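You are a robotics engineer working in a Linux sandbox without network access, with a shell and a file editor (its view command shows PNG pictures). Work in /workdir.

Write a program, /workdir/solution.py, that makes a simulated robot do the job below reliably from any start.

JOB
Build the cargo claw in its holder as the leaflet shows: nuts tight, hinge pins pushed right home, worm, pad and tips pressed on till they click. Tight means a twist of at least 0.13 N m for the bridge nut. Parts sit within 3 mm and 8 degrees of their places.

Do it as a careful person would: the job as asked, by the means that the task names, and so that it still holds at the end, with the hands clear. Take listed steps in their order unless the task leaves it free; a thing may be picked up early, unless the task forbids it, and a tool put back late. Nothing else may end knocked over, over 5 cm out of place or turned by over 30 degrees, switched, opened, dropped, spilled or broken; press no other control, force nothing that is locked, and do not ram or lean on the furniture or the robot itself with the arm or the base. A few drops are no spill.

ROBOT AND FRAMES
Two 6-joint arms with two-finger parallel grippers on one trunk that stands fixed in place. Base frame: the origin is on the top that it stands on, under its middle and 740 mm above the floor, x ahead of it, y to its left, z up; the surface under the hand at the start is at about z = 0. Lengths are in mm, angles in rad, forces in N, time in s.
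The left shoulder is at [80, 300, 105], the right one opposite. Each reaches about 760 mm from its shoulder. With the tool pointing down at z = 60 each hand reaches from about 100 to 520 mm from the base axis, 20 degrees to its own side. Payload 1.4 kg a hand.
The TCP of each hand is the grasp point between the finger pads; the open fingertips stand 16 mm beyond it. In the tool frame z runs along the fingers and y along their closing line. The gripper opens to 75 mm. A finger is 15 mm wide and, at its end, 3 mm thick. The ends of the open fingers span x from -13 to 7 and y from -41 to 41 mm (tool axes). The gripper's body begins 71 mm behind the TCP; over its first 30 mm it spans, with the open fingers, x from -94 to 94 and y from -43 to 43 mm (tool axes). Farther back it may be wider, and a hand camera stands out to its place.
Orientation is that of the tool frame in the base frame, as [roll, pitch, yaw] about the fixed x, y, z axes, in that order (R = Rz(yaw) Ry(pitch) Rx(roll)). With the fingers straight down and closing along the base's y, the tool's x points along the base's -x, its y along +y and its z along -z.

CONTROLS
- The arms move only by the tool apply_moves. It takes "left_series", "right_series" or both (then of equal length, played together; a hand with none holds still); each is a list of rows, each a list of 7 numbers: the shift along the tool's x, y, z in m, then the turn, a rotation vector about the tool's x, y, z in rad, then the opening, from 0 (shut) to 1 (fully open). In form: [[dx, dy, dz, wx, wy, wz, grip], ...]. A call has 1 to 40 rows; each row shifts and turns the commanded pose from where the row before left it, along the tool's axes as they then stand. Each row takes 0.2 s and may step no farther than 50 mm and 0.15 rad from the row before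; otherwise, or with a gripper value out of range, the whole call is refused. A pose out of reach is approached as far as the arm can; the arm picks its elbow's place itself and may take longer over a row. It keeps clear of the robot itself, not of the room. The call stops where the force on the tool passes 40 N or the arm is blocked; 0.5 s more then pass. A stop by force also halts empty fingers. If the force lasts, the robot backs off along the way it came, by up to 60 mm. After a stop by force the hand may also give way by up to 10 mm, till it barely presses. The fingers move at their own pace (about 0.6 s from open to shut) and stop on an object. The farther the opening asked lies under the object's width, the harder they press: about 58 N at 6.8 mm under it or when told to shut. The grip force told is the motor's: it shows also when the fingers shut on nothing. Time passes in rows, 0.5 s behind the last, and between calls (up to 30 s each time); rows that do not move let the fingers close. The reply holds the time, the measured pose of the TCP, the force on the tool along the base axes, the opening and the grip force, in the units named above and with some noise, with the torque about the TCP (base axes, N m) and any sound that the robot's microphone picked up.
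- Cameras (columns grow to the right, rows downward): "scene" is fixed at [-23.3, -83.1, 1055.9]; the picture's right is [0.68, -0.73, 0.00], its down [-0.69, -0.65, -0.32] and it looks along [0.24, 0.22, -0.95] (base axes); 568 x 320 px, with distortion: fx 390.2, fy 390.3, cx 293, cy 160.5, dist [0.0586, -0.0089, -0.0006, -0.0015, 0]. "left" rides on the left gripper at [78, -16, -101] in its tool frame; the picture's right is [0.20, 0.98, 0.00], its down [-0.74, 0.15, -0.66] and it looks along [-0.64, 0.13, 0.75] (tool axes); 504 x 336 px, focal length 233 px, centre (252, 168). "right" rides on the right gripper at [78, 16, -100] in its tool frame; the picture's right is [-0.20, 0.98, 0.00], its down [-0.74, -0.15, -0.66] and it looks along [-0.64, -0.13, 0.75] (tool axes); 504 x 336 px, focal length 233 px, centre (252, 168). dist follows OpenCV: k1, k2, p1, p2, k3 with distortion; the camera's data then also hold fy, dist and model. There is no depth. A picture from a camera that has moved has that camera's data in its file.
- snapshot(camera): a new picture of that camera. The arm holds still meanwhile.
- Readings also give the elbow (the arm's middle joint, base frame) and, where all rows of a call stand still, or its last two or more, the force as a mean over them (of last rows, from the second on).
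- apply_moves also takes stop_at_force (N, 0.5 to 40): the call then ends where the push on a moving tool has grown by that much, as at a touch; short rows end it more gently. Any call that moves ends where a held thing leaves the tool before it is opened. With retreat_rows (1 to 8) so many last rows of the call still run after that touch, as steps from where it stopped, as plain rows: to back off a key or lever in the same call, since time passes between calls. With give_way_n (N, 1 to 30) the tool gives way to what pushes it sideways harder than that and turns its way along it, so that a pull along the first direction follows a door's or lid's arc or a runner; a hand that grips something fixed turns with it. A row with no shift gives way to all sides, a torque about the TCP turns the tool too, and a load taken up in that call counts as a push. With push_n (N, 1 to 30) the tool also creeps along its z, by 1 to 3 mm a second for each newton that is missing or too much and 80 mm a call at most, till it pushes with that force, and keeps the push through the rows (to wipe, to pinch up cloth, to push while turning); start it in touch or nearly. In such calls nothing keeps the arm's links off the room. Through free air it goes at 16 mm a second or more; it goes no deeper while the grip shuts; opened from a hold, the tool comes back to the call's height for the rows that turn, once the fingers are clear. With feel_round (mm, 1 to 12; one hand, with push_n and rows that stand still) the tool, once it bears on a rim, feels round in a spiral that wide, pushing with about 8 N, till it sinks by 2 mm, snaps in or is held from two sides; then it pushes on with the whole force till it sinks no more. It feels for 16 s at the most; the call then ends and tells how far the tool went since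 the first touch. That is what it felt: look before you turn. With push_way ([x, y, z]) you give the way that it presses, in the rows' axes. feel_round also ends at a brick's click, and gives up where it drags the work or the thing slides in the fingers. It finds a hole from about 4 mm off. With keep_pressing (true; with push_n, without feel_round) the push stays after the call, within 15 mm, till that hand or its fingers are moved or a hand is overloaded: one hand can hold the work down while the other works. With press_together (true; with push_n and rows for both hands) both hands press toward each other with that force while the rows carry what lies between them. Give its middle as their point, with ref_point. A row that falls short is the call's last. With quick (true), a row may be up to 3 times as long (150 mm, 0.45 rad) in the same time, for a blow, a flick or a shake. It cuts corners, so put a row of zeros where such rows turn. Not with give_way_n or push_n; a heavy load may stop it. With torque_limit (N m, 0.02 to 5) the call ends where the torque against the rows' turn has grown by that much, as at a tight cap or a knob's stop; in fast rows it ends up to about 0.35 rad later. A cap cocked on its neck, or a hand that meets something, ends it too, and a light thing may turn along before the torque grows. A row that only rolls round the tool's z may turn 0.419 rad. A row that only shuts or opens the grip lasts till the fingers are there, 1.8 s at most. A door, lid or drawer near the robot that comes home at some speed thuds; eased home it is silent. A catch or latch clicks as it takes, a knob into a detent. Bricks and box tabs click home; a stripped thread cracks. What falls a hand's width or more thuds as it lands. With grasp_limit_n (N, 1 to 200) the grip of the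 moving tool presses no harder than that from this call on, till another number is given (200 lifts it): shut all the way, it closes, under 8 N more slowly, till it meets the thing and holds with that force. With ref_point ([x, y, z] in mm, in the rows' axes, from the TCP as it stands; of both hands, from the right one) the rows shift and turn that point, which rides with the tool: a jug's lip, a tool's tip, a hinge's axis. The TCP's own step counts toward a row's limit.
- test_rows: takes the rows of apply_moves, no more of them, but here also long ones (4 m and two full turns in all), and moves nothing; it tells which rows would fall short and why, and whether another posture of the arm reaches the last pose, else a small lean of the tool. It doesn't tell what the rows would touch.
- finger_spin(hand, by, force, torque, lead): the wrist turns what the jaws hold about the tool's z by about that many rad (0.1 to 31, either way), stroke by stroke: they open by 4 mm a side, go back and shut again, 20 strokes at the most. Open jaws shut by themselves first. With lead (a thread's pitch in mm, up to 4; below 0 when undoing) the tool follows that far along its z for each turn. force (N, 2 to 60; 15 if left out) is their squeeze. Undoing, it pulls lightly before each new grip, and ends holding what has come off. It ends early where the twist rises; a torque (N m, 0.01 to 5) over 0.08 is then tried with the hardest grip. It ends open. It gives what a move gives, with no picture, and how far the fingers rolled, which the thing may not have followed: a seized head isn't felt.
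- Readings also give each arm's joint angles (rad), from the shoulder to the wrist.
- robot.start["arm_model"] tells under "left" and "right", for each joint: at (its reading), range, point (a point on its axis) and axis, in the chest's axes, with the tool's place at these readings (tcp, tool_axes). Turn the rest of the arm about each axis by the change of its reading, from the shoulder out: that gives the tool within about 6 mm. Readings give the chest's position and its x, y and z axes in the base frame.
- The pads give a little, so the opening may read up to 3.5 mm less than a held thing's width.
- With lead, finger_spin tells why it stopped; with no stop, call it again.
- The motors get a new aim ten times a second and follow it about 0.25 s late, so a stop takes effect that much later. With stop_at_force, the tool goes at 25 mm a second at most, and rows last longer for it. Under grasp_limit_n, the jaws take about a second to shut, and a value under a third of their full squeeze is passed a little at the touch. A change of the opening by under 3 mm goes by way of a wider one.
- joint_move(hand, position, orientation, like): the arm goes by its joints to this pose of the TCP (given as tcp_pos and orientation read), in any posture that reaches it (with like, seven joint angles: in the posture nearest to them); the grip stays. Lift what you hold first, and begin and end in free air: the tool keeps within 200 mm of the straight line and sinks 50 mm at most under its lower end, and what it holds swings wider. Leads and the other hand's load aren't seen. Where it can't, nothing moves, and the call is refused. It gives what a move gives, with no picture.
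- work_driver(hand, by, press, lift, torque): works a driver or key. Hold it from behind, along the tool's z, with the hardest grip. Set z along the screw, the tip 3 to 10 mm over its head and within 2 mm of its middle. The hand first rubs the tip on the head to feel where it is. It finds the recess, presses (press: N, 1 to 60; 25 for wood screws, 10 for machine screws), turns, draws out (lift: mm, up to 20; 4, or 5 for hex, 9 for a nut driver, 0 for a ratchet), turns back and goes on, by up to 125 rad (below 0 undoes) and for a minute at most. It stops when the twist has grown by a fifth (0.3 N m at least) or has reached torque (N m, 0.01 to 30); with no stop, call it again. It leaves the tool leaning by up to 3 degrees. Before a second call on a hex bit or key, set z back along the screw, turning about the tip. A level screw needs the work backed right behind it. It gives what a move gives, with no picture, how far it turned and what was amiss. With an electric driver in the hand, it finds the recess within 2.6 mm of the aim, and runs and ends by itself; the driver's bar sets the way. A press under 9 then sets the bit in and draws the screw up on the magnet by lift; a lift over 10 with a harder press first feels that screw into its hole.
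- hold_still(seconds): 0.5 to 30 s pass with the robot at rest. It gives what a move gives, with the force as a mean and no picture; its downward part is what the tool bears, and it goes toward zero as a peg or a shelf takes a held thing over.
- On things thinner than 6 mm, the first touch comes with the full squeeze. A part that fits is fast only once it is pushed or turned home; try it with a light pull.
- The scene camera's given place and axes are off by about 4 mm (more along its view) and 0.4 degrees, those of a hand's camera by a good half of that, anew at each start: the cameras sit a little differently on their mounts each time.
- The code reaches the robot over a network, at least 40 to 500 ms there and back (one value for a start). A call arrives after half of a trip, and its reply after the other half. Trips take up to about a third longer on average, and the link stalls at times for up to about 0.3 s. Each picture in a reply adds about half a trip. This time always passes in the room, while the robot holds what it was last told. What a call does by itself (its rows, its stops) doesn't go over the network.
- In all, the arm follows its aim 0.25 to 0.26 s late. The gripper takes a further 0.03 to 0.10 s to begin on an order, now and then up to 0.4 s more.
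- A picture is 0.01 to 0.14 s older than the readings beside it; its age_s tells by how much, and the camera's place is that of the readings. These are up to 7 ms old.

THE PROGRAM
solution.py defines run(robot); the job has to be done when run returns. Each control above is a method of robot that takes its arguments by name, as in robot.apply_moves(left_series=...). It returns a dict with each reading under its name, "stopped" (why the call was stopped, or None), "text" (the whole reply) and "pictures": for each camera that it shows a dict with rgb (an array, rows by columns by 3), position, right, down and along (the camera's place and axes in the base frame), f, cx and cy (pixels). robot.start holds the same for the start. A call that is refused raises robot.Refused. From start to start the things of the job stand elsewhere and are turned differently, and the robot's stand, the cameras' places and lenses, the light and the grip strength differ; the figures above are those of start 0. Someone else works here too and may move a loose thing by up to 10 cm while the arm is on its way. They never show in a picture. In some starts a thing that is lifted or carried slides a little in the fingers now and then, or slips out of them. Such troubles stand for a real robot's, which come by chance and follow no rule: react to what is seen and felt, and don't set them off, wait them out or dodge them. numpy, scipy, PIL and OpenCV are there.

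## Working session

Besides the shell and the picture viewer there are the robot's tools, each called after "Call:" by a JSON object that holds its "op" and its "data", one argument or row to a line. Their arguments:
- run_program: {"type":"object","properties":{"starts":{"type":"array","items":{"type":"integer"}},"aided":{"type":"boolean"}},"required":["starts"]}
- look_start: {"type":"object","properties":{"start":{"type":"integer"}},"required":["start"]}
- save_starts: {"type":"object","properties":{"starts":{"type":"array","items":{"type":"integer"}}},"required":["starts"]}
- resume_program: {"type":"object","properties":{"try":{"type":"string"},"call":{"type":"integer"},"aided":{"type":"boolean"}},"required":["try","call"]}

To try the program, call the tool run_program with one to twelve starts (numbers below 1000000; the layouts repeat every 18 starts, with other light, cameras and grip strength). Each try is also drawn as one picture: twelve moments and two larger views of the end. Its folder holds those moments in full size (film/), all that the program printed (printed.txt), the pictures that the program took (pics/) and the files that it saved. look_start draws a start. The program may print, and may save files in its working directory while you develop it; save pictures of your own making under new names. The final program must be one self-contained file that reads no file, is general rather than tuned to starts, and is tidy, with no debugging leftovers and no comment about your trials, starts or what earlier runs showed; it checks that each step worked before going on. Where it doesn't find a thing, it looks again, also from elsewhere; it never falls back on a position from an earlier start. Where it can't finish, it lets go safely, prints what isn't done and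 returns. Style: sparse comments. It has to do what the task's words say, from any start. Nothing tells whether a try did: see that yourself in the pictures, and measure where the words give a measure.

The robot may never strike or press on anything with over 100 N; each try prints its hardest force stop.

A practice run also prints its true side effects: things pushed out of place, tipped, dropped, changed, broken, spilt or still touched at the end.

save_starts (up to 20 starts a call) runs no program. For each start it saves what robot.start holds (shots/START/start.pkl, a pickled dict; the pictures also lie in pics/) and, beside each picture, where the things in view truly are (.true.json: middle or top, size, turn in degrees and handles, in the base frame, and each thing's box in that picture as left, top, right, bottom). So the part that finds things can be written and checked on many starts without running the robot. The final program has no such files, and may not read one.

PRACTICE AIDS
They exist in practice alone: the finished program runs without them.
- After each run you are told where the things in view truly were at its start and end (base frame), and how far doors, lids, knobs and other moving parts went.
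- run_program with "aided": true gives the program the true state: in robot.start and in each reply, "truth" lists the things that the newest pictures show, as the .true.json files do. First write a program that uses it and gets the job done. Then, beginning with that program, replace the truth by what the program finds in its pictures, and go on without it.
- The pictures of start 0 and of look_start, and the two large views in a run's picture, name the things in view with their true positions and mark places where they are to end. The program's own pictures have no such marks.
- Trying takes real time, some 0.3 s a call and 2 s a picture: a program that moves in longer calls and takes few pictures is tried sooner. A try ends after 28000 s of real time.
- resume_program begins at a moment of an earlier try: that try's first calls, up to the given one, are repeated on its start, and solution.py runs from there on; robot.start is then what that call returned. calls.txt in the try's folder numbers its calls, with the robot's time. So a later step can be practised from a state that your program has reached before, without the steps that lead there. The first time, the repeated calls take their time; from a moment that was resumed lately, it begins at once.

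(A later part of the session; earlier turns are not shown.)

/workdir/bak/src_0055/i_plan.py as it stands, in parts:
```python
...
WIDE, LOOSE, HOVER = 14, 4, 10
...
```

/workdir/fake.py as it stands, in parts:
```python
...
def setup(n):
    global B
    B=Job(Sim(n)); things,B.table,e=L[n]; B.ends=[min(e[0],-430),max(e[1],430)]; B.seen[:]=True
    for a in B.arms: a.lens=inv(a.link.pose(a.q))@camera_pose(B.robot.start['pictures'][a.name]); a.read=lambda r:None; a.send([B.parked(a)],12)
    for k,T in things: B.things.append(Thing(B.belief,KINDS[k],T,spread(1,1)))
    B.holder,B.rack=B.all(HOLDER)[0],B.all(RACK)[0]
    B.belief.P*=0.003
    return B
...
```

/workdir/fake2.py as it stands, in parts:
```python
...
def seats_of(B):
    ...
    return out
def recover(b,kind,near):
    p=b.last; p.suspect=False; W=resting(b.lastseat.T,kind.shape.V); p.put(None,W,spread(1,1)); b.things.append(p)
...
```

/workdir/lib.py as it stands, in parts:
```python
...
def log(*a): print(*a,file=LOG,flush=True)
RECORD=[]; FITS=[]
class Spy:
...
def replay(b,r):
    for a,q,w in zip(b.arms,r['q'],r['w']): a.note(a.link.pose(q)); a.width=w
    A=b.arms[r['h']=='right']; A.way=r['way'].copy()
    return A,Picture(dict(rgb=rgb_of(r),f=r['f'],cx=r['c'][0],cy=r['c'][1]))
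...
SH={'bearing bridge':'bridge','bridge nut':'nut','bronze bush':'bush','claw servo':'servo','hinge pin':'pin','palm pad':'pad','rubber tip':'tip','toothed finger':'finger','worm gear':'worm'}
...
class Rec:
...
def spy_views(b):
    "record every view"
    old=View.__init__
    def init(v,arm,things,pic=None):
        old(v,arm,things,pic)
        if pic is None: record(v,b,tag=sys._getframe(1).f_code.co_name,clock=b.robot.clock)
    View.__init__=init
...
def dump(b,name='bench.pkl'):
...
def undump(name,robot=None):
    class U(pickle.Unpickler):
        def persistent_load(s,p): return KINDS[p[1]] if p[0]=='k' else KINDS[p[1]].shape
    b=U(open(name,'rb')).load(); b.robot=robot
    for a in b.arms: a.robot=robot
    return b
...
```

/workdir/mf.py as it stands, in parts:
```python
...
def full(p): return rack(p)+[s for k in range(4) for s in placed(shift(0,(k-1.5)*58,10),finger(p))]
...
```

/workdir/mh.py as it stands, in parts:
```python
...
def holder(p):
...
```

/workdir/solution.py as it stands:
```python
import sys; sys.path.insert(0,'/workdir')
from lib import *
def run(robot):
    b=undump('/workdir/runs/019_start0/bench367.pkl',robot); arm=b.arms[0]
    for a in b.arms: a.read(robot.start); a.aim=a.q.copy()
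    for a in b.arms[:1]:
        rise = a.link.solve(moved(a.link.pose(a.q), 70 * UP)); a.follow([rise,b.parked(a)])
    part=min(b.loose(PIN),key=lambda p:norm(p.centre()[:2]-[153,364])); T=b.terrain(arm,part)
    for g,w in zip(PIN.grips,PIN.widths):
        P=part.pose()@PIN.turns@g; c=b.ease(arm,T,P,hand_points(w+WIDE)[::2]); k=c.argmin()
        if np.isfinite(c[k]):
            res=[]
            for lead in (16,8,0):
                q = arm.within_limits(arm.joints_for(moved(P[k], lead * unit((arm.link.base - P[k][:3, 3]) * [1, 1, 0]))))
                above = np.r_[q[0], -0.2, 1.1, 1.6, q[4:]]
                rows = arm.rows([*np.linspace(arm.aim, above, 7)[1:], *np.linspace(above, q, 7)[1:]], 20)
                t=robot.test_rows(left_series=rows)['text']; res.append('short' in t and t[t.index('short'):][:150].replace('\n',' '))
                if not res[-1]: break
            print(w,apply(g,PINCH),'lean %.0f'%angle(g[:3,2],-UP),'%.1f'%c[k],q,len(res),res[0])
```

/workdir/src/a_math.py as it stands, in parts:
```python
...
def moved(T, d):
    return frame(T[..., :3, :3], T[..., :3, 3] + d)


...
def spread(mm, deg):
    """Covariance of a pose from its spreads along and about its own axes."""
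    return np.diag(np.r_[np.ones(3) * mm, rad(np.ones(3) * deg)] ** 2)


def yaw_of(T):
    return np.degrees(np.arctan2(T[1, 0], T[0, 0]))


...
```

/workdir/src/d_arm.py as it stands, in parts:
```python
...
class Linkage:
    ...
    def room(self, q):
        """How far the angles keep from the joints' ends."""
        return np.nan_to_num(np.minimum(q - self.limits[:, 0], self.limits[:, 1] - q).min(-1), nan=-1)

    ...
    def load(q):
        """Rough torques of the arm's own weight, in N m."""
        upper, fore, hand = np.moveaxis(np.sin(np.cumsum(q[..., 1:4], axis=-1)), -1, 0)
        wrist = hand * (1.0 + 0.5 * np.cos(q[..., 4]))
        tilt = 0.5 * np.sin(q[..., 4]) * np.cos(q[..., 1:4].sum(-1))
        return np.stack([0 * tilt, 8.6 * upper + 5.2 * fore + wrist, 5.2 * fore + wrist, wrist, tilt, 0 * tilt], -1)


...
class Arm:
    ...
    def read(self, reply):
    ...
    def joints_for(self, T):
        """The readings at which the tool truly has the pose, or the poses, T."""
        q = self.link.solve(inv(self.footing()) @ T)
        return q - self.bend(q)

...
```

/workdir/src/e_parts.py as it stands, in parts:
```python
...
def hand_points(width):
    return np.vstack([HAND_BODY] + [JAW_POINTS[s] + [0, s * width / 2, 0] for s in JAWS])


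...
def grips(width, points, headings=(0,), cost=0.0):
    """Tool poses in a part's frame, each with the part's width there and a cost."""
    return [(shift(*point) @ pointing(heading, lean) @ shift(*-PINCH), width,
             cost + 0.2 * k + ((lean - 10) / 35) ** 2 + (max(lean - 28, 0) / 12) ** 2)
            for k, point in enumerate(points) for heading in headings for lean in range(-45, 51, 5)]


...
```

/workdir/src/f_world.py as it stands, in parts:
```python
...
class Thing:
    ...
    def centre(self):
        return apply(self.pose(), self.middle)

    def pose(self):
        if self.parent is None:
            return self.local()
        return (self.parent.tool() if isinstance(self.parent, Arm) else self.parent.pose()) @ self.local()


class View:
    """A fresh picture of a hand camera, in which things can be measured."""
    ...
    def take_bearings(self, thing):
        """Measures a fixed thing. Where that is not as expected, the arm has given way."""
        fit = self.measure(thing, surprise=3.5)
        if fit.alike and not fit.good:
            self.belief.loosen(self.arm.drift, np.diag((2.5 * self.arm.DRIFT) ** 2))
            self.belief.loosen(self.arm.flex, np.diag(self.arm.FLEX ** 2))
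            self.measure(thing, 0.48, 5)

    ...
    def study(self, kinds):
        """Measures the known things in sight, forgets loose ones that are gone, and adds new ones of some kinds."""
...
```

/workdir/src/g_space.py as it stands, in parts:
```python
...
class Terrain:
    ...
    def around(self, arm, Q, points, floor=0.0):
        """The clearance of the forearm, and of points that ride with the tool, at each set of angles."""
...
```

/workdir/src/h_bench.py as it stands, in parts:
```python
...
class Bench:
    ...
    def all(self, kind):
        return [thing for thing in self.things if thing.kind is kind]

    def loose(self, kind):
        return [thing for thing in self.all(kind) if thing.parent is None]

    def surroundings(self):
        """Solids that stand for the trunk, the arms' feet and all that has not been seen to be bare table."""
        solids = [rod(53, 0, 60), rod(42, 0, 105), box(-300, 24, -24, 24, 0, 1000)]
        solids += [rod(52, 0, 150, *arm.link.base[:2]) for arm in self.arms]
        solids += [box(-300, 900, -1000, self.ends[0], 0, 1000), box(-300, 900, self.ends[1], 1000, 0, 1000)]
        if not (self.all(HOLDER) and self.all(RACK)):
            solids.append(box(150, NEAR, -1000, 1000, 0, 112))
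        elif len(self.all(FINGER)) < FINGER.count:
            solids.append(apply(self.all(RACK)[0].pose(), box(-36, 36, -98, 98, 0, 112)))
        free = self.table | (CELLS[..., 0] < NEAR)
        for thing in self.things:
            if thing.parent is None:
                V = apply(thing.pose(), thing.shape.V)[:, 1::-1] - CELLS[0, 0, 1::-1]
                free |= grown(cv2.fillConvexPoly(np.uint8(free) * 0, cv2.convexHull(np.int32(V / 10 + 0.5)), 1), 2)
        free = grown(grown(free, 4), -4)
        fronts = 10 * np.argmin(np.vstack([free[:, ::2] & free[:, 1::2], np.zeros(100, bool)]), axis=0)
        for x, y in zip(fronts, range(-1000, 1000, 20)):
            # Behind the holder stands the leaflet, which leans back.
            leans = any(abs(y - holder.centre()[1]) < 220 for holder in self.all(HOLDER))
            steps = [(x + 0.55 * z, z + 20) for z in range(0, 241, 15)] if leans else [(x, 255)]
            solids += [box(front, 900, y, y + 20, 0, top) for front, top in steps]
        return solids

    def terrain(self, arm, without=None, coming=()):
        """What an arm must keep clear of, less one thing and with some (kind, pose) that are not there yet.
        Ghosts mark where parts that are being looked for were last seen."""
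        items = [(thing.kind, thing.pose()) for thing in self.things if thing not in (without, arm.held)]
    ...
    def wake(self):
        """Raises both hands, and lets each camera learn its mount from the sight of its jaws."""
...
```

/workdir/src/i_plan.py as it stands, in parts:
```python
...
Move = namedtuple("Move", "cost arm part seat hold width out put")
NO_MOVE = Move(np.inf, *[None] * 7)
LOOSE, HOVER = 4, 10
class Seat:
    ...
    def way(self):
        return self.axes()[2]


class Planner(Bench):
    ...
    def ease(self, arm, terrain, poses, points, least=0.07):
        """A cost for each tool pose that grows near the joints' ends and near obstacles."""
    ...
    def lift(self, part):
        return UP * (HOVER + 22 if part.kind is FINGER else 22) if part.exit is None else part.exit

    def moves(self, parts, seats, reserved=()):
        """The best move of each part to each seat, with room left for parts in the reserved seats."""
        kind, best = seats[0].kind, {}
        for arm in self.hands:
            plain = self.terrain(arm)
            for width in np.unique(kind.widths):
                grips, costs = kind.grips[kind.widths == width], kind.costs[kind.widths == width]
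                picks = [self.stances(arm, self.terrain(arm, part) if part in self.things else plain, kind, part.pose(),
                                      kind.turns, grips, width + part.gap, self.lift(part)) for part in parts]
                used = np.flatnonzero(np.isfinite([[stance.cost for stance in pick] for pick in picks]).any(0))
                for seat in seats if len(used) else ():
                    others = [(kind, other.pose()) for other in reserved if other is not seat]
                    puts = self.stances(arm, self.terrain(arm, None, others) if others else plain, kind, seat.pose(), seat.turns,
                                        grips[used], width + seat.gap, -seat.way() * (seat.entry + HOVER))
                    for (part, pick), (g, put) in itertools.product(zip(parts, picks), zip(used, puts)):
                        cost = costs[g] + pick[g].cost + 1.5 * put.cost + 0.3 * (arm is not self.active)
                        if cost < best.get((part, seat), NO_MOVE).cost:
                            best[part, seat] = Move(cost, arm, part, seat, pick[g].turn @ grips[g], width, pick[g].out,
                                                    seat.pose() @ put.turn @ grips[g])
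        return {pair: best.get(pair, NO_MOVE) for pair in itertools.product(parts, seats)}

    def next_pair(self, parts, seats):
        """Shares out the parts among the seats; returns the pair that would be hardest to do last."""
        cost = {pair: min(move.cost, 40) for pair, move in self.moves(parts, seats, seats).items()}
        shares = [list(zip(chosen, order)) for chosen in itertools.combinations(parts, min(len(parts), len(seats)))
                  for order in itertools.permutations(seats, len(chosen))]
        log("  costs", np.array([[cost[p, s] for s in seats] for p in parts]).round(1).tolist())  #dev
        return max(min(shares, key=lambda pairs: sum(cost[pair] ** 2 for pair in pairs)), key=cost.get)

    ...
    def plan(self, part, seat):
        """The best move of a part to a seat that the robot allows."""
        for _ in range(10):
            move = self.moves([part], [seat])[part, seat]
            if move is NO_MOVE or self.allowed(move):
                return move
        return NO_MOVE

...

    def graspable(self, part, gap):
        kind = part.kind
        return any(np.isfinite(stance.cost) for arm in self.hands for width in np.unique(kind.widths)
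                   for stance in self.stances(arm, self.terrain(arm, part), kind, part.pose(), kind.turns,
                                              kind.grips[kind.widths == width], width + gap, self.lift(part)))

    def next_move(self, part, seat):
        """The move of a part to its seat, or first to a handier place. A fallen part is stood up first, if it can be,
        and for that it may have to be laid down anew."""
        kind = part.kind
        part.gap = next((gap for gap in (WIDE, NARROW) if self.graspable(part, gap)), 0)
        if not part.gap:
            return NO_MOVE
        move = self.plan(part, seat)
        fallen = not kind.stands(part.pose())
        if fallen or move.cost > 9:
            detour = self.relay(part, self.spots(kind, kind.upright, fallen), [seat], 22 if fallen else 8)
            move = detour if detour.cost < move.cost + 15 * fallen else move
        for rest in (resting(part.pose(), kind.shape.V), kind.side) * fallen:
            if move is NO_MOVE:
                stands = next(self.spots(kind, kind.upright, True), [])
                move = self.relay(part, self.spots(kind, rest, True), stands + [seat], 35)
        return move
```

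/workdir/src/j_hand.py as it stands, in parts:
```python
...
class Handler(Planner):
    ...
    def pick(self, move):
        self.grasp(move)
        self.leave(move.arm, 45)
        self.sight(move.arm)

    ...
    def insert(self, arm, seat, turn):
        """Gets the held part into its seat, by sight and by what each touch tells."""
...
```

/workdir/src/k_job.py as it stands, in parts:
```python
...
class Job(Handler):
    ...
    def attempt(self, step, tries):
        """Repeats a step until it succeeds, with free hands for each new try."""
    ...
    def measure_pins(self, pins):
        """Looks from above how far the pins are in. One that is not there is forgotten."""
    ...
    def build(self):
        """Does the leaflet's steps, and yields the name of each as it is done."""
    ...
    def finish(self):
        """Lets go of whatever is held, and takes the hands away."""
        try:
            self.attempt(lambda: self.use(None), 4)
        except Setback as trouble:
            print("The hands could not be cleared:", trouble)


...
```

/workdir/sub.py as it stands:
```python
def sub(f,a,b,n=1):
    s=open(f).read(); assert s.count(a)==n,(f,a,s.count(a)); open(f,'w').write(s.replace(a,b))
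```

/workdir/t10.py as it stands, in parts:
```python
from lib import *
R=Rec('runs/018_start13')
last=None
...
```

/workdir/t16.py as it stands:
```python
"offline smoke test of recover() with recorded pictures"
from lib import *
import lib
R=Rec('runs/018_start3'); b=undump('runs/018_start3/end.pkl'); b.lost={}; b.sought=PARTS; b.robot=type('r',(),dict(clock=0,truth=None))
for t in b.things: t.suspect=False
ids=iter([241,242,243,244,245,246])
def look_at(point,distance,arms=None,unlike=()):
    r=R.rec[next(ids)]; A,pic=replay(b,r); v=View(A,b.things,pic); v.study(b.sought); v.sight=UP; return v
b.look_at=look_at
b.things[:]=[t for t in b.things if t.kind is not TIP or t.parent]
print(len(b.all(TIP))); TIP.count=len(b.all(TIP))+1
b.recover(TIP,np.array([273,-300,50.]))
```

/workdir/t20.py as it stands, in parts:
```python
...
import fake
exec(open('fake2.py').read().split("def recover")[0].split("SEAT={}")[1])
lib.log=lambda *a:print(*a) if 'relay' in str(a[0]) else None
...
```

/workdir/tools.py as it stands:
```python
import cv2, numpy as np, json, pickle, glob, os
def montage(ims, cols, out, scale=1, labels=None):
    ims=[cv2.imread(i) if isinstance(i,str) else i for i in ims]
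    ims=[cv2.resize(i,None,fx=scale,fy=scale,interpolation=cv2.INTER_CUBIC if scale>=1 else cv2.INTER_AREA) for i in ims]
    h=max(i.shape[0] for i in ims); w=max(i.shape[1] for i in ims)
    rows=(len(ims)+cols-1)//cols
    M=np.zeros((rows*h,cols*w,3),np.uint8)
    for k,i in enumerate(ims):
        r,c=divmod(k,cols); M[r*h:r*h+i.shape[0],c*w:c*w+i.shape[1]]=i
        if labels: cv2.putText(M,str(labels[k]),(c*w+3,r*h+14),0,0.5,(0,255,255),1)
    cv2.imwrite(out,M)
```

```bash
cd /workdir && cat > t21.py <<'E'
import sys; ARG=sys.argv[1:]; sys.argv=sys.argv[:1]
from fake import *
import fake,cProfile,pstats
exec(open('fake2.py').read().split("def recover")[0].split("SEAT={}")[1])
lib.log=lambda *a:print(*a) if 'costs' in str(a[0]) or 'relay' in str(a[0]) else None
B=setup(int(ARG[0])); S=seats_of(B)
for k in PARTS:
    if k.name==ARG[1]: break
    for p,s in zip(B.loose(k),S[k.name]): p.put(None,moved(s.pose(),-s.sinks*UP),spread(1,1))
print({k.name:len(k.grips) for k in PARTS})
def f():
    print([p.centre().round() for p in B.loose(k)])
    p,s=B.next_pair(B.loose(k),S[k.name]); m=B.next_move(p,s); print(p.centre(),s.pose()[:3,3],m.cost,p.gap)
cProfile.run('f()','/tmp/prof'); pstats.Stats('/tmp/prof').sort_stats('cumtime').print_stats(16)
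E
export OMP_NUM_THREADS=1; (python t21.py 15 tip > /tmp/a.txt 2>&1 & python t21.py 15 finger > /tmp/b.txt 2>&1; wait); cat /tmp/a.txt /tmp/b.txt | grep -v "^$" | cut -c1-170
```

```text
{'servo': 540, 'worm': 68, 'bush': 48, 'bridge': 320, 'nut': 48, 'pad': 48, 'finger': 472, 'pin': 200, 'tip': 216}
[array([471., -66.,  10.]), array([ 335., -333.,   10.]), array([ 400., -449.,   10.]), array([ 400., -329.,   10.])]
  costs [[40.0, 40.0, 40.0, 40.0], [3.0, 3.0, 2.9, 3.0], [2.9, 2.9, 2.9, 2.9], [2.9, 2.9, 2.9, 2.9]]
[471. -66.  10.] [ 361.61 -105.01  141.4 ] inf 0
Thu Dec 24 01:08:11 2026    /tmp/prof
         2382829 function calls (2381951 primitive calls) in 14.705 seconds
   Ordered by: cumulative time
   List reduced from 255 to 16 due to restriction <16>
   ncalls  tottime  percall  cumtime  percall filename:lineno(function)
        1    0.000    0.000   14.705   14.705 {built-in method builtins.exec}
        1    0.000    0.000   14.705   14.705 <string>:1(<module>)
        1    0.000    0.000   14.705   14.705 /workdir/t21.py:11(f)
       30    0.014    0.000   13.368    0.446 /workdir/src/h_bench.py:49(terrain)
       30    0.007    0.000   11.812    0.394 /workdir/src/g_space.py:19(__init__)
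       90    0.788    0.009   11.800    0.131 /workdir/src/g_space.py:24(heights)
        1    0.001    0.001   10.335   10.335 /workdir/src/i_plan.py:104(next_pair)
        1    0.042    0.042   10.334   10.334 /workdir/src/i_plan.py:83(moves)
   117216    7.357    0.000    7.357    0.000 {polylines}
3002/2202    0.002    0.000    4.485    0.002 {built-in method builtins.any}
        1    0.000    0.000    4.368    4.368 /workdir/src/i_plan.py:172(next_move)
        1    0.000    0.000    4.368    4.368 {built-in method builtins.next}
        1    0.000    0.000    4.368    4.368 /workdir/src/i_plan.py:176(<genexpr>)
        2    0.000    0.000    4.368    2.184 /workdir/src/i_plan.py:166(graspable)
      866    0.020    0.000    4.368    0.005 /workdir/src/i_plan.py:168(<genexpr>)
   117846    2.718    0.000    2.718    0.000 {fillConvexPoly}
{'servo': 540, 'worm': 68, 'bush': 48, 'bridge': 320, 'nut': 48, 'pad': 48, 'finger': 472, 'pin': 200, 'tip': 216}
[array([451., 130.,  60.]), array([429., 184.,  60.]), array([407., 237.,  60.]), array([386., 291.,  60.])]
  costs [[5.1, 40.0, 40.0, 3.5], [10.4, 40.0, 40.0, 3.5], [24.0, 40.0, 40.0, 3.3], [35.1, 40.0, 40.0, 3.3]]
  relay [38.2  9.   8.9  9.1 11.8 38.   9.5  inf  inf  inf 41.1]
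  relay [ inf 10.4 13.2  inf 38.3  inf  inf  inf  inf]
[429.09 183.7   60.5 ] [293.06 -36.46  51.6 ] 8.886133662115547 14
Thu Dec 24 01:08:37 2026    /tmp/prof
         7631531 function calls (7631375 primitive calls) in 43.248 seconds
   Ordered by: cumulative time
   List reduced from 375 to 16 due to restriction <16>
   ncalls  tottime  percall  cumtime  percall filename:lineno(function)
        1    0.000    0.000   43.248   43.248 {built-in method builtins.exec}
        1    0.000    0.000   43.248   43.248 <string>:1(<module>)
        1    0.000    0.000   43.248   43.248 /workdir/t21.py:11(f)
        7    0.120    0.017   42.723    6.103 /workdir/src/i_plan.py:83(moves)
       79    0.029    0.000   32.949    0.417 /workdir/src/h_bench.py:49(terrain)
       79    0.005    0.000   29.239    0.370 /workdir/src/g_space.py:19(__init__)
      237    1.968    0.008   29.219    0.123 /workdir/src/g_space.py:24(heights)
        1    0.000    0.000   23.420   23.420 /workdir/src/i_plan.py:172(next_move)
        1    0.012    0.012   20.379   20.379 /workdir/src/i_plan.py:149(relay)
        1    0.001    0.001   19.827   19.827 /workdir/src/i_plan.py:104(next_pair)
   308875   18.276    0.000   18.276    0.000 {polylines}
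      274    0.258    0.001    9.957    0.036 /workdir/src/i_plan.py:52(stances)
     4110    0.369    0.000    8.599    0.002 /workdir/src/i_plan.py:40(ease)
   310534    6.511    0.000    6.511    0.000 {fillConvexPoly}
     4110    0.167    0.000    5.930    0.001 /workdir/src/g_space.py:50(around)
        2    0.005    0.003    5.761    2.881 /workdir/src/i_plan.py:121(plan)
```

```bash
cd /workdir && free -m && python - <<'E'
from sub import sub
s=open('src/i_plan.py').read()
a=s.index('    def moves(self'); b=s.index('    def next_pair')
s=s[:a]+'''    def picks(self, arm, terrain, part):
        """The best stance at a part for each of its grips."""
        kind, stances = part.kind, {}
        for width in np.unique(kind.widths):
            some = np.flatnonzero(kind.widths == width)
            stances.update(zip(some, self.stances(arm, terrain, kind, part.pose(), kind.turns, kind.grips[some],
                                                  width + part.gap, self.lift(part))))
        return {g: stance for g, stance in stances.items() if np.isfinite(stance.cost)}

    def moves(self, parts, seats, reserved=()):
        """The best move of each part to each seat, with room left for parts in the reserved seats."""
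        kind, best = seats[0].kind, dict.fromkeys(itertools.product(parts, seats), NO_MOVE)
        for arm in self.hands:
            plain = self.terrain(arm)
            picks = {part: self.picks(arm, self.terrain(arm, part) if part in self.things else plain, part) for part in parts}
            usable = np.array(sorted(set().union(*picks.values())), int)
            for seat in seats if len(usable) else ():
                others = [(kind, other.pose()) for other in reserved if other is not seat]
                terrain = self.terrain(arm, None, others) if others else plain
                for width in np.unique(kind.widths[usable]):
                    some = usable[kind.widths[usable] == width]
                    puts = self.stances(arm, terrain, kind, seat.pose(), seat.turns, kind.grips[some], width + seat.gap,
                                        -seat.way() * (seat.entry + HOVER))
                    for part, (g, put) in itertools.product(parts, zip(some, puts)):
                        if pick := picks[part].get(g):
                            cost = kind.costs[g] + pick.cost + 1.5 * put.cost + 0.3 * (arm is not self.active)
                            if cost < best[part, seat].cost:
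                                best[part, seat] = Move(cost, arm, part, seat, pick.turn @ kind.grips[g], width, pick.out,
                                                        seat.pose() @ put.turn @ kind.grips[g])
        return best

'''+s[b:]
a=s.index('    def graspable'); b=s.index('    def next_move')
s=s[:a]+'''    def graspable(self, part, coming=()):
        """Whether a hand can take a part, if need be with a narrower opening."""
        for part.gap in (WIDE, NARROW):
            if any(self.picks(arm, self.terrain(arm, part, coming), part) for arm in self.hands):
                return True
        return False

'''+s[b:]
s=s.replace('''        kind = part.kind
        part.gap = next((gap for gap in (WIDE, NARROW) if self.graspable(part, gap)), 0)
        if not part.gap:
            return NO_MOVE
        move = self.plan(part, seat)
''','''        if not self.graspable(part):
            return NO_MOVE
        kind, move = part.kind, self.plan(part, seat)
''')
open('src/i_plan.py','w').write(s)
sub('src/h_bench.py','''        for x, y in zip(fronts, range(-1000, 1000, 20)):
            # Behind the holder stands the leaflet, which leans back.
            leans = any(abs(y - holder.centre()[1]) < 220 for holder in self.all(HOLDER))
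            steps = [(x + 0.55 * z, z + 20) for z in range(0, 241, 15)] if leans else [(x, 255)]
            solids += [box(front, 900, y, y + 20, 0, top) for front, top in steps]
        return solids
''','''        # Behind the holder stands the leaflet, which leans back.
        edges = {y: (x, any(abs(y - holder.centre()[1]) < 220 for holder in self.all(HOLDER)))
                 for x, y in zip(fronts, range(-1000, 1000, 20))}
        for (x, leans), rows in itertools.groupby(edges, edges.get):
            rows = list(rows)
            steps = [(x + 0.55 * z, z + 20) for z in range(0, 241, 15)] if leans else [(x, 255)]
            solids += [box(front, 900, rows[0], rows[-1] + 20, 0, top) for front, top in steps]
        return solids
''')
E
export OMP_NUM_THREADS=1; python t21.py 15 finger | grep -v "^$" | cut -c1-170 | head -16
cat > t22.py <<'E'
import sys; ARG=sys.argv[1:]; sys.argv=sys.argv[:1]
from fake import *
def fronts(B):
    S=B.surroundings(); hy=B.holder.centre()[1]
    return [(int(V[:,1].min()),int(V[:,0].min())) for V in S[7:] if V[:,2].max()==20]
B=setup(15); print(fronts(B))
b=undump('runs/018_start15/end.pkl'); b.ghosts=[]; print(fronts(b))
b=undump('runs/019_start15/end.pkl'); b.ghosts=[]; print(fronts(b))
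E
python t22.py; ls shots/15/pics
```

```text
               total        used        free      shared  buff/cache   available
Mem:            3984         371        3470          13         397        3613
Swap:              0           0           0
{'servo': 540, 'worm': 68, 'bush': 48, 'bridge': 320, 'nut': 48, 'pad': 48, 'finger': 472, 'pin': 200, 'tip': 216}
[array([451., 130.,  60.]), array([429., 184.,  60.]), array([407., 237.,  60.]), array([386., 291.,  60.])]
  costs [[5.1, 40.0, 40.0, 3.5], [10.4, 40.0, 40.0, 3.5], [24.0, 40.0, 40.0, 3.3], [35.1, 40.0, 40.0, 3.3]]
  relay [38.2  9.   8.9  9.1 11.8 38.   9.5  inf  inf  inf 41.1]
  relay [ inf 10.4 13.2  inf 38.3  inf  inf  inf  inf]
[429.09 183.7   60.5 ] [293.06 -36.46  51.6 ] 8.886133662115547 14
Thu Dec 24 01:09:24 2026    /tmp/prof
         2821798 function calls (2821642 primitive calls) in 11.371 seconds
   Ordered by: cumulative time
   List reduced from 377 to 16 due to restriction <16>
   ncalls  tottime  percall  cumtime  percall filename:lineno(function)
        1    0.000    0.000   11.379   11.379 {built-in method builtins.exec}
        1    0.000    0.000   11.379   11.379 <string>:1(<module>)
        1    0.000    0.000   11.379   11.379 /workdir/t21.py:11(f)
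        7    0.043    0.006   11.112    1.587 /workdir/src/i_plan.py:92(moves)
        1    0.000    0.000    8.830    8.830 /workdir/src/i_plan.py:183(next_move)
[(-280, 700), (-200, 500), (-100, 510), (-40, 470), (80, 500), (100, 520)]
[(-280, 540), (60, 550), (100, 620), (140, 630)]
[(-280, 540), (80, 610), (100, 620)]
000_left.json
000_left.png
000_left.true.json
000_right.json
000_right.png
000_right.true.json
000_scene.json
000_scene.png
000_scene.true.json
```

View /workdir/runs/018_start15/film.png

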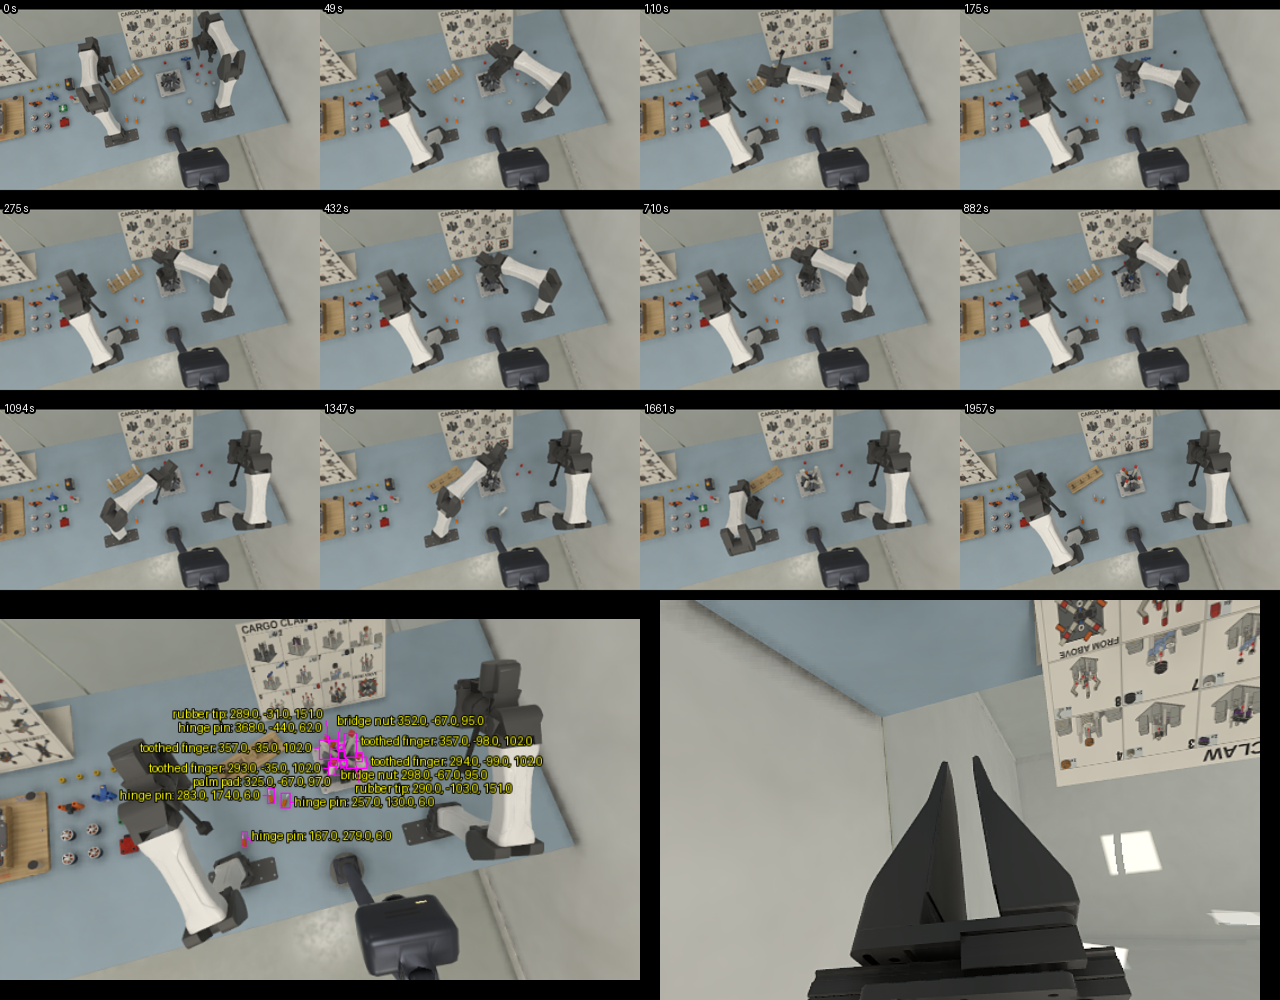

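```bash
cd /workdir && python - <<'E'
from sub import sub
sub('src/i_plan.py','def graspable(self, part, coming=()):','def graspable(self, part):')
sub('src/i_plan.py','self.terrain(arm, part, coming), part)','self.terrain(arm, part), part)')
E
cp drive.py drive_drop.py && cat > drive.py <<'E'
import sys; sys.path.insert(0,'/workdir')
from lib import *
import traceback,resource
CAP=2350
class Cap(Exception): pass
def run(robot):
    robot=Spy(robot); b=Job(robot); pickle.dump(robot.start,open('start.pkl','wb')); spy_views(b)
    pins,send=Job.fit_pins,Arm.send
    def snd(a,*k,**o):
        if robot.clock>CAP: raise Cap()
        return send(a,*k,**o)
    def pin(b,seats):
        try: pins(b,seats)
        except Setback as e: log('FAILED %.0f'%robot.clock,'pins',e)
        except Cap: raise
        except Exception: log('CRASH',traceback.format_exc()[-900:])
    Job.fit_pins,Arm.send=pin,snd
    try:
        b.wake(); b.attempt(b.survey,3); dump(b)
        log('SURVEY',robot.clock,[a.name for a in b.hands],b.ends,{k.name:len(b.all(k)) for k in PARTS if len(b.all(k))!=k.count})
        try:
            for step in b.build(): log('DONE %.0f'%robot.clock,step)
        except Setback as e: log('FAILED %.0f'%robot.clock,e)
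        b.finish()
    except Cap: log('CAPPED')
    except Exception: log('CRASH',traceback.format_exc()[-900:])
    log('END',robot.clock,len(RECORD),'cpu %.0f'%time.process_time(),'rss',resource.getrusage(0).ru_maxrss//1000)
    pickle.dump(RECORD,open('rec.pkl','wb')); dump(b,'end.pkl')
E
cp drive.py solution.py
cat > t23.py <<'E'
"offline smoke test of measure_pins / survey pieces with recorded pictures"
from lib import *
R=Rec('runs/018_start13'); b=undump('runs/018_start13/end.pkl'); b.lost={}; b.ghosts=[]; b.sought=PARTS; b.robot=type('r',(),dict(clock=0,truth=None))
for t in b.things: t.suspect=False; t.gap=WIDE
for a in b.arms:
    if not hasattr(a,'flex'): a.flex,a.strain=b.belief.add(0,a.FLEX/2),np.zeros(6)
ids=iter([i for i,r in enumerate(R.rec) if r['tag']=='look'][-6:])
def look_at(point,distance,arms=None,unlike=()):
    r=R.rec[next(ids)]; A,pic=replay(b,r); v=View(A,b.things,pic); v.study(b.sought); v.sight=UP; v.take_bearings(b.holder); return v
b.look_at=look_at
b.measure_pins(b.all(PIN))
E
export OMP_NUM_THREADS=1; (timeout 500 python fake.py 1 > /tmp/a.txt 2>&1 & python t23.py > /tmp/b.txt 2>&1; python t16.py | tail -1 >> /tmp/b.txt; wait); cat /tmp/a.txt | sed -E 's/(lean [0-9]+).*/\1/' | cut -c1-110 | tail -22; cut -c1-250 /tmp/b.txt
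```

```text
MOVE 603 finger left 5.7 [410. -63.  61.] -> [125.   4.   1.] lean 25
MOVE 637 finger right 3.2 [125.   5.  51.] -> [ 293. -337.   52.] lean 20
MOVE 674 finger left 6.4 [ 387. -116.   61.] -> [125.   4.   1.] lean 30
MOVE 709 finger right 3.5 [125.   6.  51.] -> [ 294. -402.   52.] lean 15
MOVE 745 finger right 2.6 [ 340. -222.   60.] -> [ 358. -336.   52.] lean 20
MOVE 785 finger right 2.5 [ 363. -169.   60.] -> [ 359. -401.   52.] lean 20
SETBACK 818 the pin cannot be reached
    self.look_for([kind], self.inspections(kind, near))
    ~~~~~~~~~~~~~^^^^^^^^^^^^^^^^^^^^^^^^^^^^^^^^^^^^^^
  File "/workdir/src/h_bench.py", line 184, in look_for
    return any(all(len(self.all(kind)) >= kind.count for kind in kinds) for _ in itertools.chain([None], views
  File "/workdir/src/h_bench.py", line 184, in <genexpr>
    return any(all(len(self.all(kind)) >= kind.count for kind in kinds) for _ in itertools.chain([None], views
                                                                                 ~~~~~~~~~~~~~~~^^^^^^^^^^^^^^
  File "/workdir/src/h_bench.py", line 220, in inspections
    glimpse = Glimpse(view, kind, self.things)
  File "/workdir/src/f_zfallen.py", line 7, in __init__
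    self.pic, self.kind, self.camera = view.pic, kind, view.arm.camera()[0]
                                       ^^^^^^^^
AttributeError: 'FV' object has no attribute 'pic'

clock 821.7000000000021 cpu 109.78358817100525 rss 228.696
    #-1 rack:0.67/1.9 holder:0.55/5.4 pin:0.73/0.3 holder:0.55/3.9! holder:0.55/2.8 pin:0.14/8.0! 
    #-1 pin:0.74/0.5 holder:0.45/0.9! 
    #-1 rack:0.77/1.4 holder:0.60/2.8 pin:0.27/0.3! tip:0.80/0.5 holder:0.61/2.2 
    #-1 tip:0.19/2.8! tip:0.71/0.9 holder:0.00/0.0! 
    #-1 tip:0.78/0.8 holder:0.00/0.0! 
PINS 0 [0, np.int64(0), 0, 0] [1.5 1.5 1.5 1.5] [[], [], [], []]
FOUND 0 tip 0.84 False [ 273.91 -302.37    6.23] [1.   0.06 0.  ] [-0.01  0.09  1.  ] []
```

```bash
cd /workdir && export OMP_NUM_THREADS=1; python t21.py 1 pin | grep -v "^$" | cut -c1-200 | head -24; grep -E "^MOVE.*pin|costs" runs/018_start1/log.txt | tail -8 | cut -c1-200; python - <<'E'
from lib import *
import json
for n in range(18):
    T={}
    for f in glob.glob(f'shots/{n}/pics/*.true.json'):
        d=json.load(open(f))
        for t in (d if isinstance(d,list) else d.get('things',[])):
            if t['name'] in SH: T[tuple(t['centre'])]=t
    o=[(SH[t['name']],c[:2],t['yaw'],round(min(np.hypot(c[0]-60,c[1]-s) for s in(300,-300)))) for c,t in T.items() if min(np.hypot(c[0]-60,c[1]-s) for s in(300,-300))<150]
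    print(n,o)
E
```

```text
{'servo': 540, 'worm': 68, 'bush': 48, 'bridge': 320, 'nut': 48, 'pad': 48, 'finger': 472, 'pin': 200, 'tip': 216}
[array([ 216., -104.,    6.]), array([ 141., -111.,    6.]), array([ 213., -181.,    6.]), array([ 148., -180.,    6.])]
  costs [[40.0, 40.0, 40.0, 5.1], [4.0, 2.9, 40.0, 3.1], [9.3, 5.9, 40.0, 5.1], [8.0, 5.8, 40.0, 5.2]]
  relay [inf inf inf inf inf inf inf inf inf inf inf inf]
  relay [inf inf inf inf inf inf inf inf inf inf inf inf]
  relay [inf inf inf inf inf inf inf inf inf inf inf inf]
  relay [inf inf inf inf inf inf inf inf inf inf inf inf]
  relay [inf inf inf inf inf inf inf inf inf inf inf inf]
  relay [inf inf inf inf inf inf inf inf inf inf inf inf]
  relay [inf inf inf inf inf inf inf inf inf inf inf inf]
  relay [inf inf inf inf inf inf inf inf inf inf]
[ 212.82 -181.22    6.  ] [ 284.53 -392.94   63.6 ] inf 14
Thu Dec 24 01:12:51 2026    /tmp/prof
         7174304 function calls (7174092 primitive calls) in 39.912 seconds
   Ordered by: cumulative time
   List reduced from 315 to 16 due to restriction <16>
   ncalls  tottime  percall  cumtime  percall filename:lineno(function)
        1    0.000    0.000   39.937   39.937 {built-in method builtins.exec}
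        1    0.000    0.000   39.937   39.937 <string>:1(<module>)
        1    0.000    0.000   39.937   39.937 /workdir/t21.py:11(f)
       18    0.158    0.009   39.590    2.199 /workdir/src/i_plan.py:92(moves)
        1    0.000    0.000   35.280   35.280 /workdir/src/i_plan.py:183(next_move)
        1    0.006    0.006   34.111   34.111 /workdir/src/i_plan.py:159(relay)
      866    0.595    0.001   30.982    0.036 /workdir/src/i_plan.py:52(stances)
  costs [[40.0, 40.0, 5.9, 3.5], [4.6, 4.4, 5.3, 2.9], [4.8, 3.1, 5.7, 3.4], [7.7, 40.0, 6.3, 3.9]]
MOVE 1628 pin right 5.9 [ 221. -100.    6.] -> [ 284. -391.   64.] lean 25 [-14.    0.    3.8] [ 0.    0.   18.62]
  costs [[4.6, 4.5, 2.9], [4.8, 3.1, 3.4], [7.7, 40.0, 3.9]]
MOVE 1674 pin right 4.6 [ 147. -106.    6.] -> [ 368. -345.   64.] lean 5 [-21.    0.    3.8] [ 0.    0.   17.18]
  costs [[3.1, 3.4], [40.0, 3.9]]
MOVE 1746 pin right 3.9 [ 217. -178.    6.] -> [ 349. -410.   64.] lean 10 [-21.    0.    3.8] [ 0.    0.   17.75]
MOVE 1807 pin right 4.3 [ 152. -176.    6.] -> [125. -75.   6.] lean 5 [-14.    0.    3.8] [ 0.    0.   17.35]
MOVE 1844 pin right 2.6 [127. -75.   6.] -> [ 303. -326.   64.] lean 5 [-18.    0.    3.8] [ 0.    0.   17.35]
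0 [('bridge', (124.0, -173.0), 23.0, 142), ('pin', (140.0, 211.0), -85.0, 120)]
1 []
2 []
3 [('nut', (182.0, -250.0), -162.0, 132)]
4 []
5 [('pin', (171.0, 250.0), -76.0, 122)]
6 [('bridge', (162.0, -288.0), -96.0, 103)]
7 []
8 [('pin', (145.0, 281.0), -90.0, 87), ('pin', (163.0, 234.0), -82.0, 122)]
9 [('pin', (133.0, 190.0), -85.0, 132)]
10 []
11 []
12 [('bridge', (141.0, -424.0), -43.0, 148), ('pin', (152.0, 246.0), -53.0, 107)]
13 [('pin', (177.0, 218.0), -114.0, 143)]
14 [('pin', (166.0, 207.0), -106.0, 141)]
15 [('pin', (167.0, 250.0), -87.0, 118), ('pin', (145.0, 192.0), -96.0, 137)]
16 [('pin', (131.0, 181.0), -71.0, 139)]
17 []
```

```bash
cd /workdir && export OMP_NUM_THREADS=1; cat > t24.py <<'E'
import sys; ARG=sys.argv[1:]; sys.argv=sys.argv[:1]
from fake import *
import fake
exec(open('fake2.py').read().split("def recover")[0].split("SEAT={}")[1])
lib.log=lambda *a:print(*a) if 'costs' in str(a[0]) else None
B=setup(1); print(B.ends,B.holder.pose()[:3,3],yaw_of(B.holder.pose()))
S=seats_of(B)
for k in PARTS[:7]:
    for p,s in zip(B.loose(k),S[k.name]): p.put(None,moved(s.pose(),-s.sinks*UP),spread(1,1))
seat=S['pin'][2]; arm=B.arms[1]; T=B.terrain(arm); g=PIN.grips[PIN.widths==11.8]
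def rep(T):
    st=B.stances(arm,T,PIN,seat.pose(),seat.turns,g,15.8,-seat.way()*(seat.entry+HOVER)); print(sorted(round(s.cost,1) for s in st if np.isfinite(s.cost)))
rep(T)
poses=(seat.pose()@seat.turns@g[:,None]).reshape(-1,4,4); P=hand_points(15.8)[::2]
for sh in (0,1):
    c=B.ease(arm,T,moved(poses,-sh*seat.way()*33.2),P); print(sh,np.isfinite(c).sum(),np.sort(c)[:5])
fs=lib.from_shoulder; lib.from_shoulder=lambda a,X:np.full(len(X),99.); rep(T); lib.from_shoulder=fs
for r in ('018','019'):
    b=undump(f'runs/{r}_start1/bench.pkl'); print(b.holder.pose()[:3,3],yaw_of(b.holder.pose()),b.arms[1].link.base,b.belief.x[b.arms[1].offset]*1000)
print(arm.link.base,B.belief.x[arm.offset]*1000,arm.link.limits)
Q=arm.joints_for(poses); ok=(arm.link.room(Q)>0.07)&(poses[:,2,2]<-0.4)
c=T.around(arm,Q[ok],P); print(ok.sum(),(c>0).sum()); print(Q[ok][c>0][:8])
E
python t24.py
```

```text
[-985.0, 525.0] [ 325.88 -368.97    0.  ] 0.7511121658370964
[]
0 0 [inf inf inf inf inf]
1 2 [3.71 3.74  inf  inf  inf]
[np.float64(1.5), np.float64(1.5), np.float64(1.5), np.float64(2.2), np.float64(2.3), np.float64(2.3), np.float64(2.3), np.float64(2.6), np.float64(2.7), np.float64(2.7), np.float64(2.7), np.float64(2.8), np.float64(2.9), np.float64(4.3)]
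[ 326.61 -367.67    0.  ] -0.3241224803459359 [  60.  -299.9    0. ] [  3.85   8.24 -10.87 -40.83  37.03  -3.29]
[ 324.13 -369.52    0.  ] 0.24875437384031035 [  60.  -299.9    0. ] [ 17.62  12.58  -9.02 -47.95  38.33  -0.18]
[  60.  -299.9    0. ] [ 0.  0. 10. 14.  0.  0.] [[-2.58  3.02]
 [-1.54  2.06]
 [ 0.12  2.81]
 [-1.3   1.78]
 [-1.54  1.54]
 [-2.06  2.06]]
316 0
[]
```

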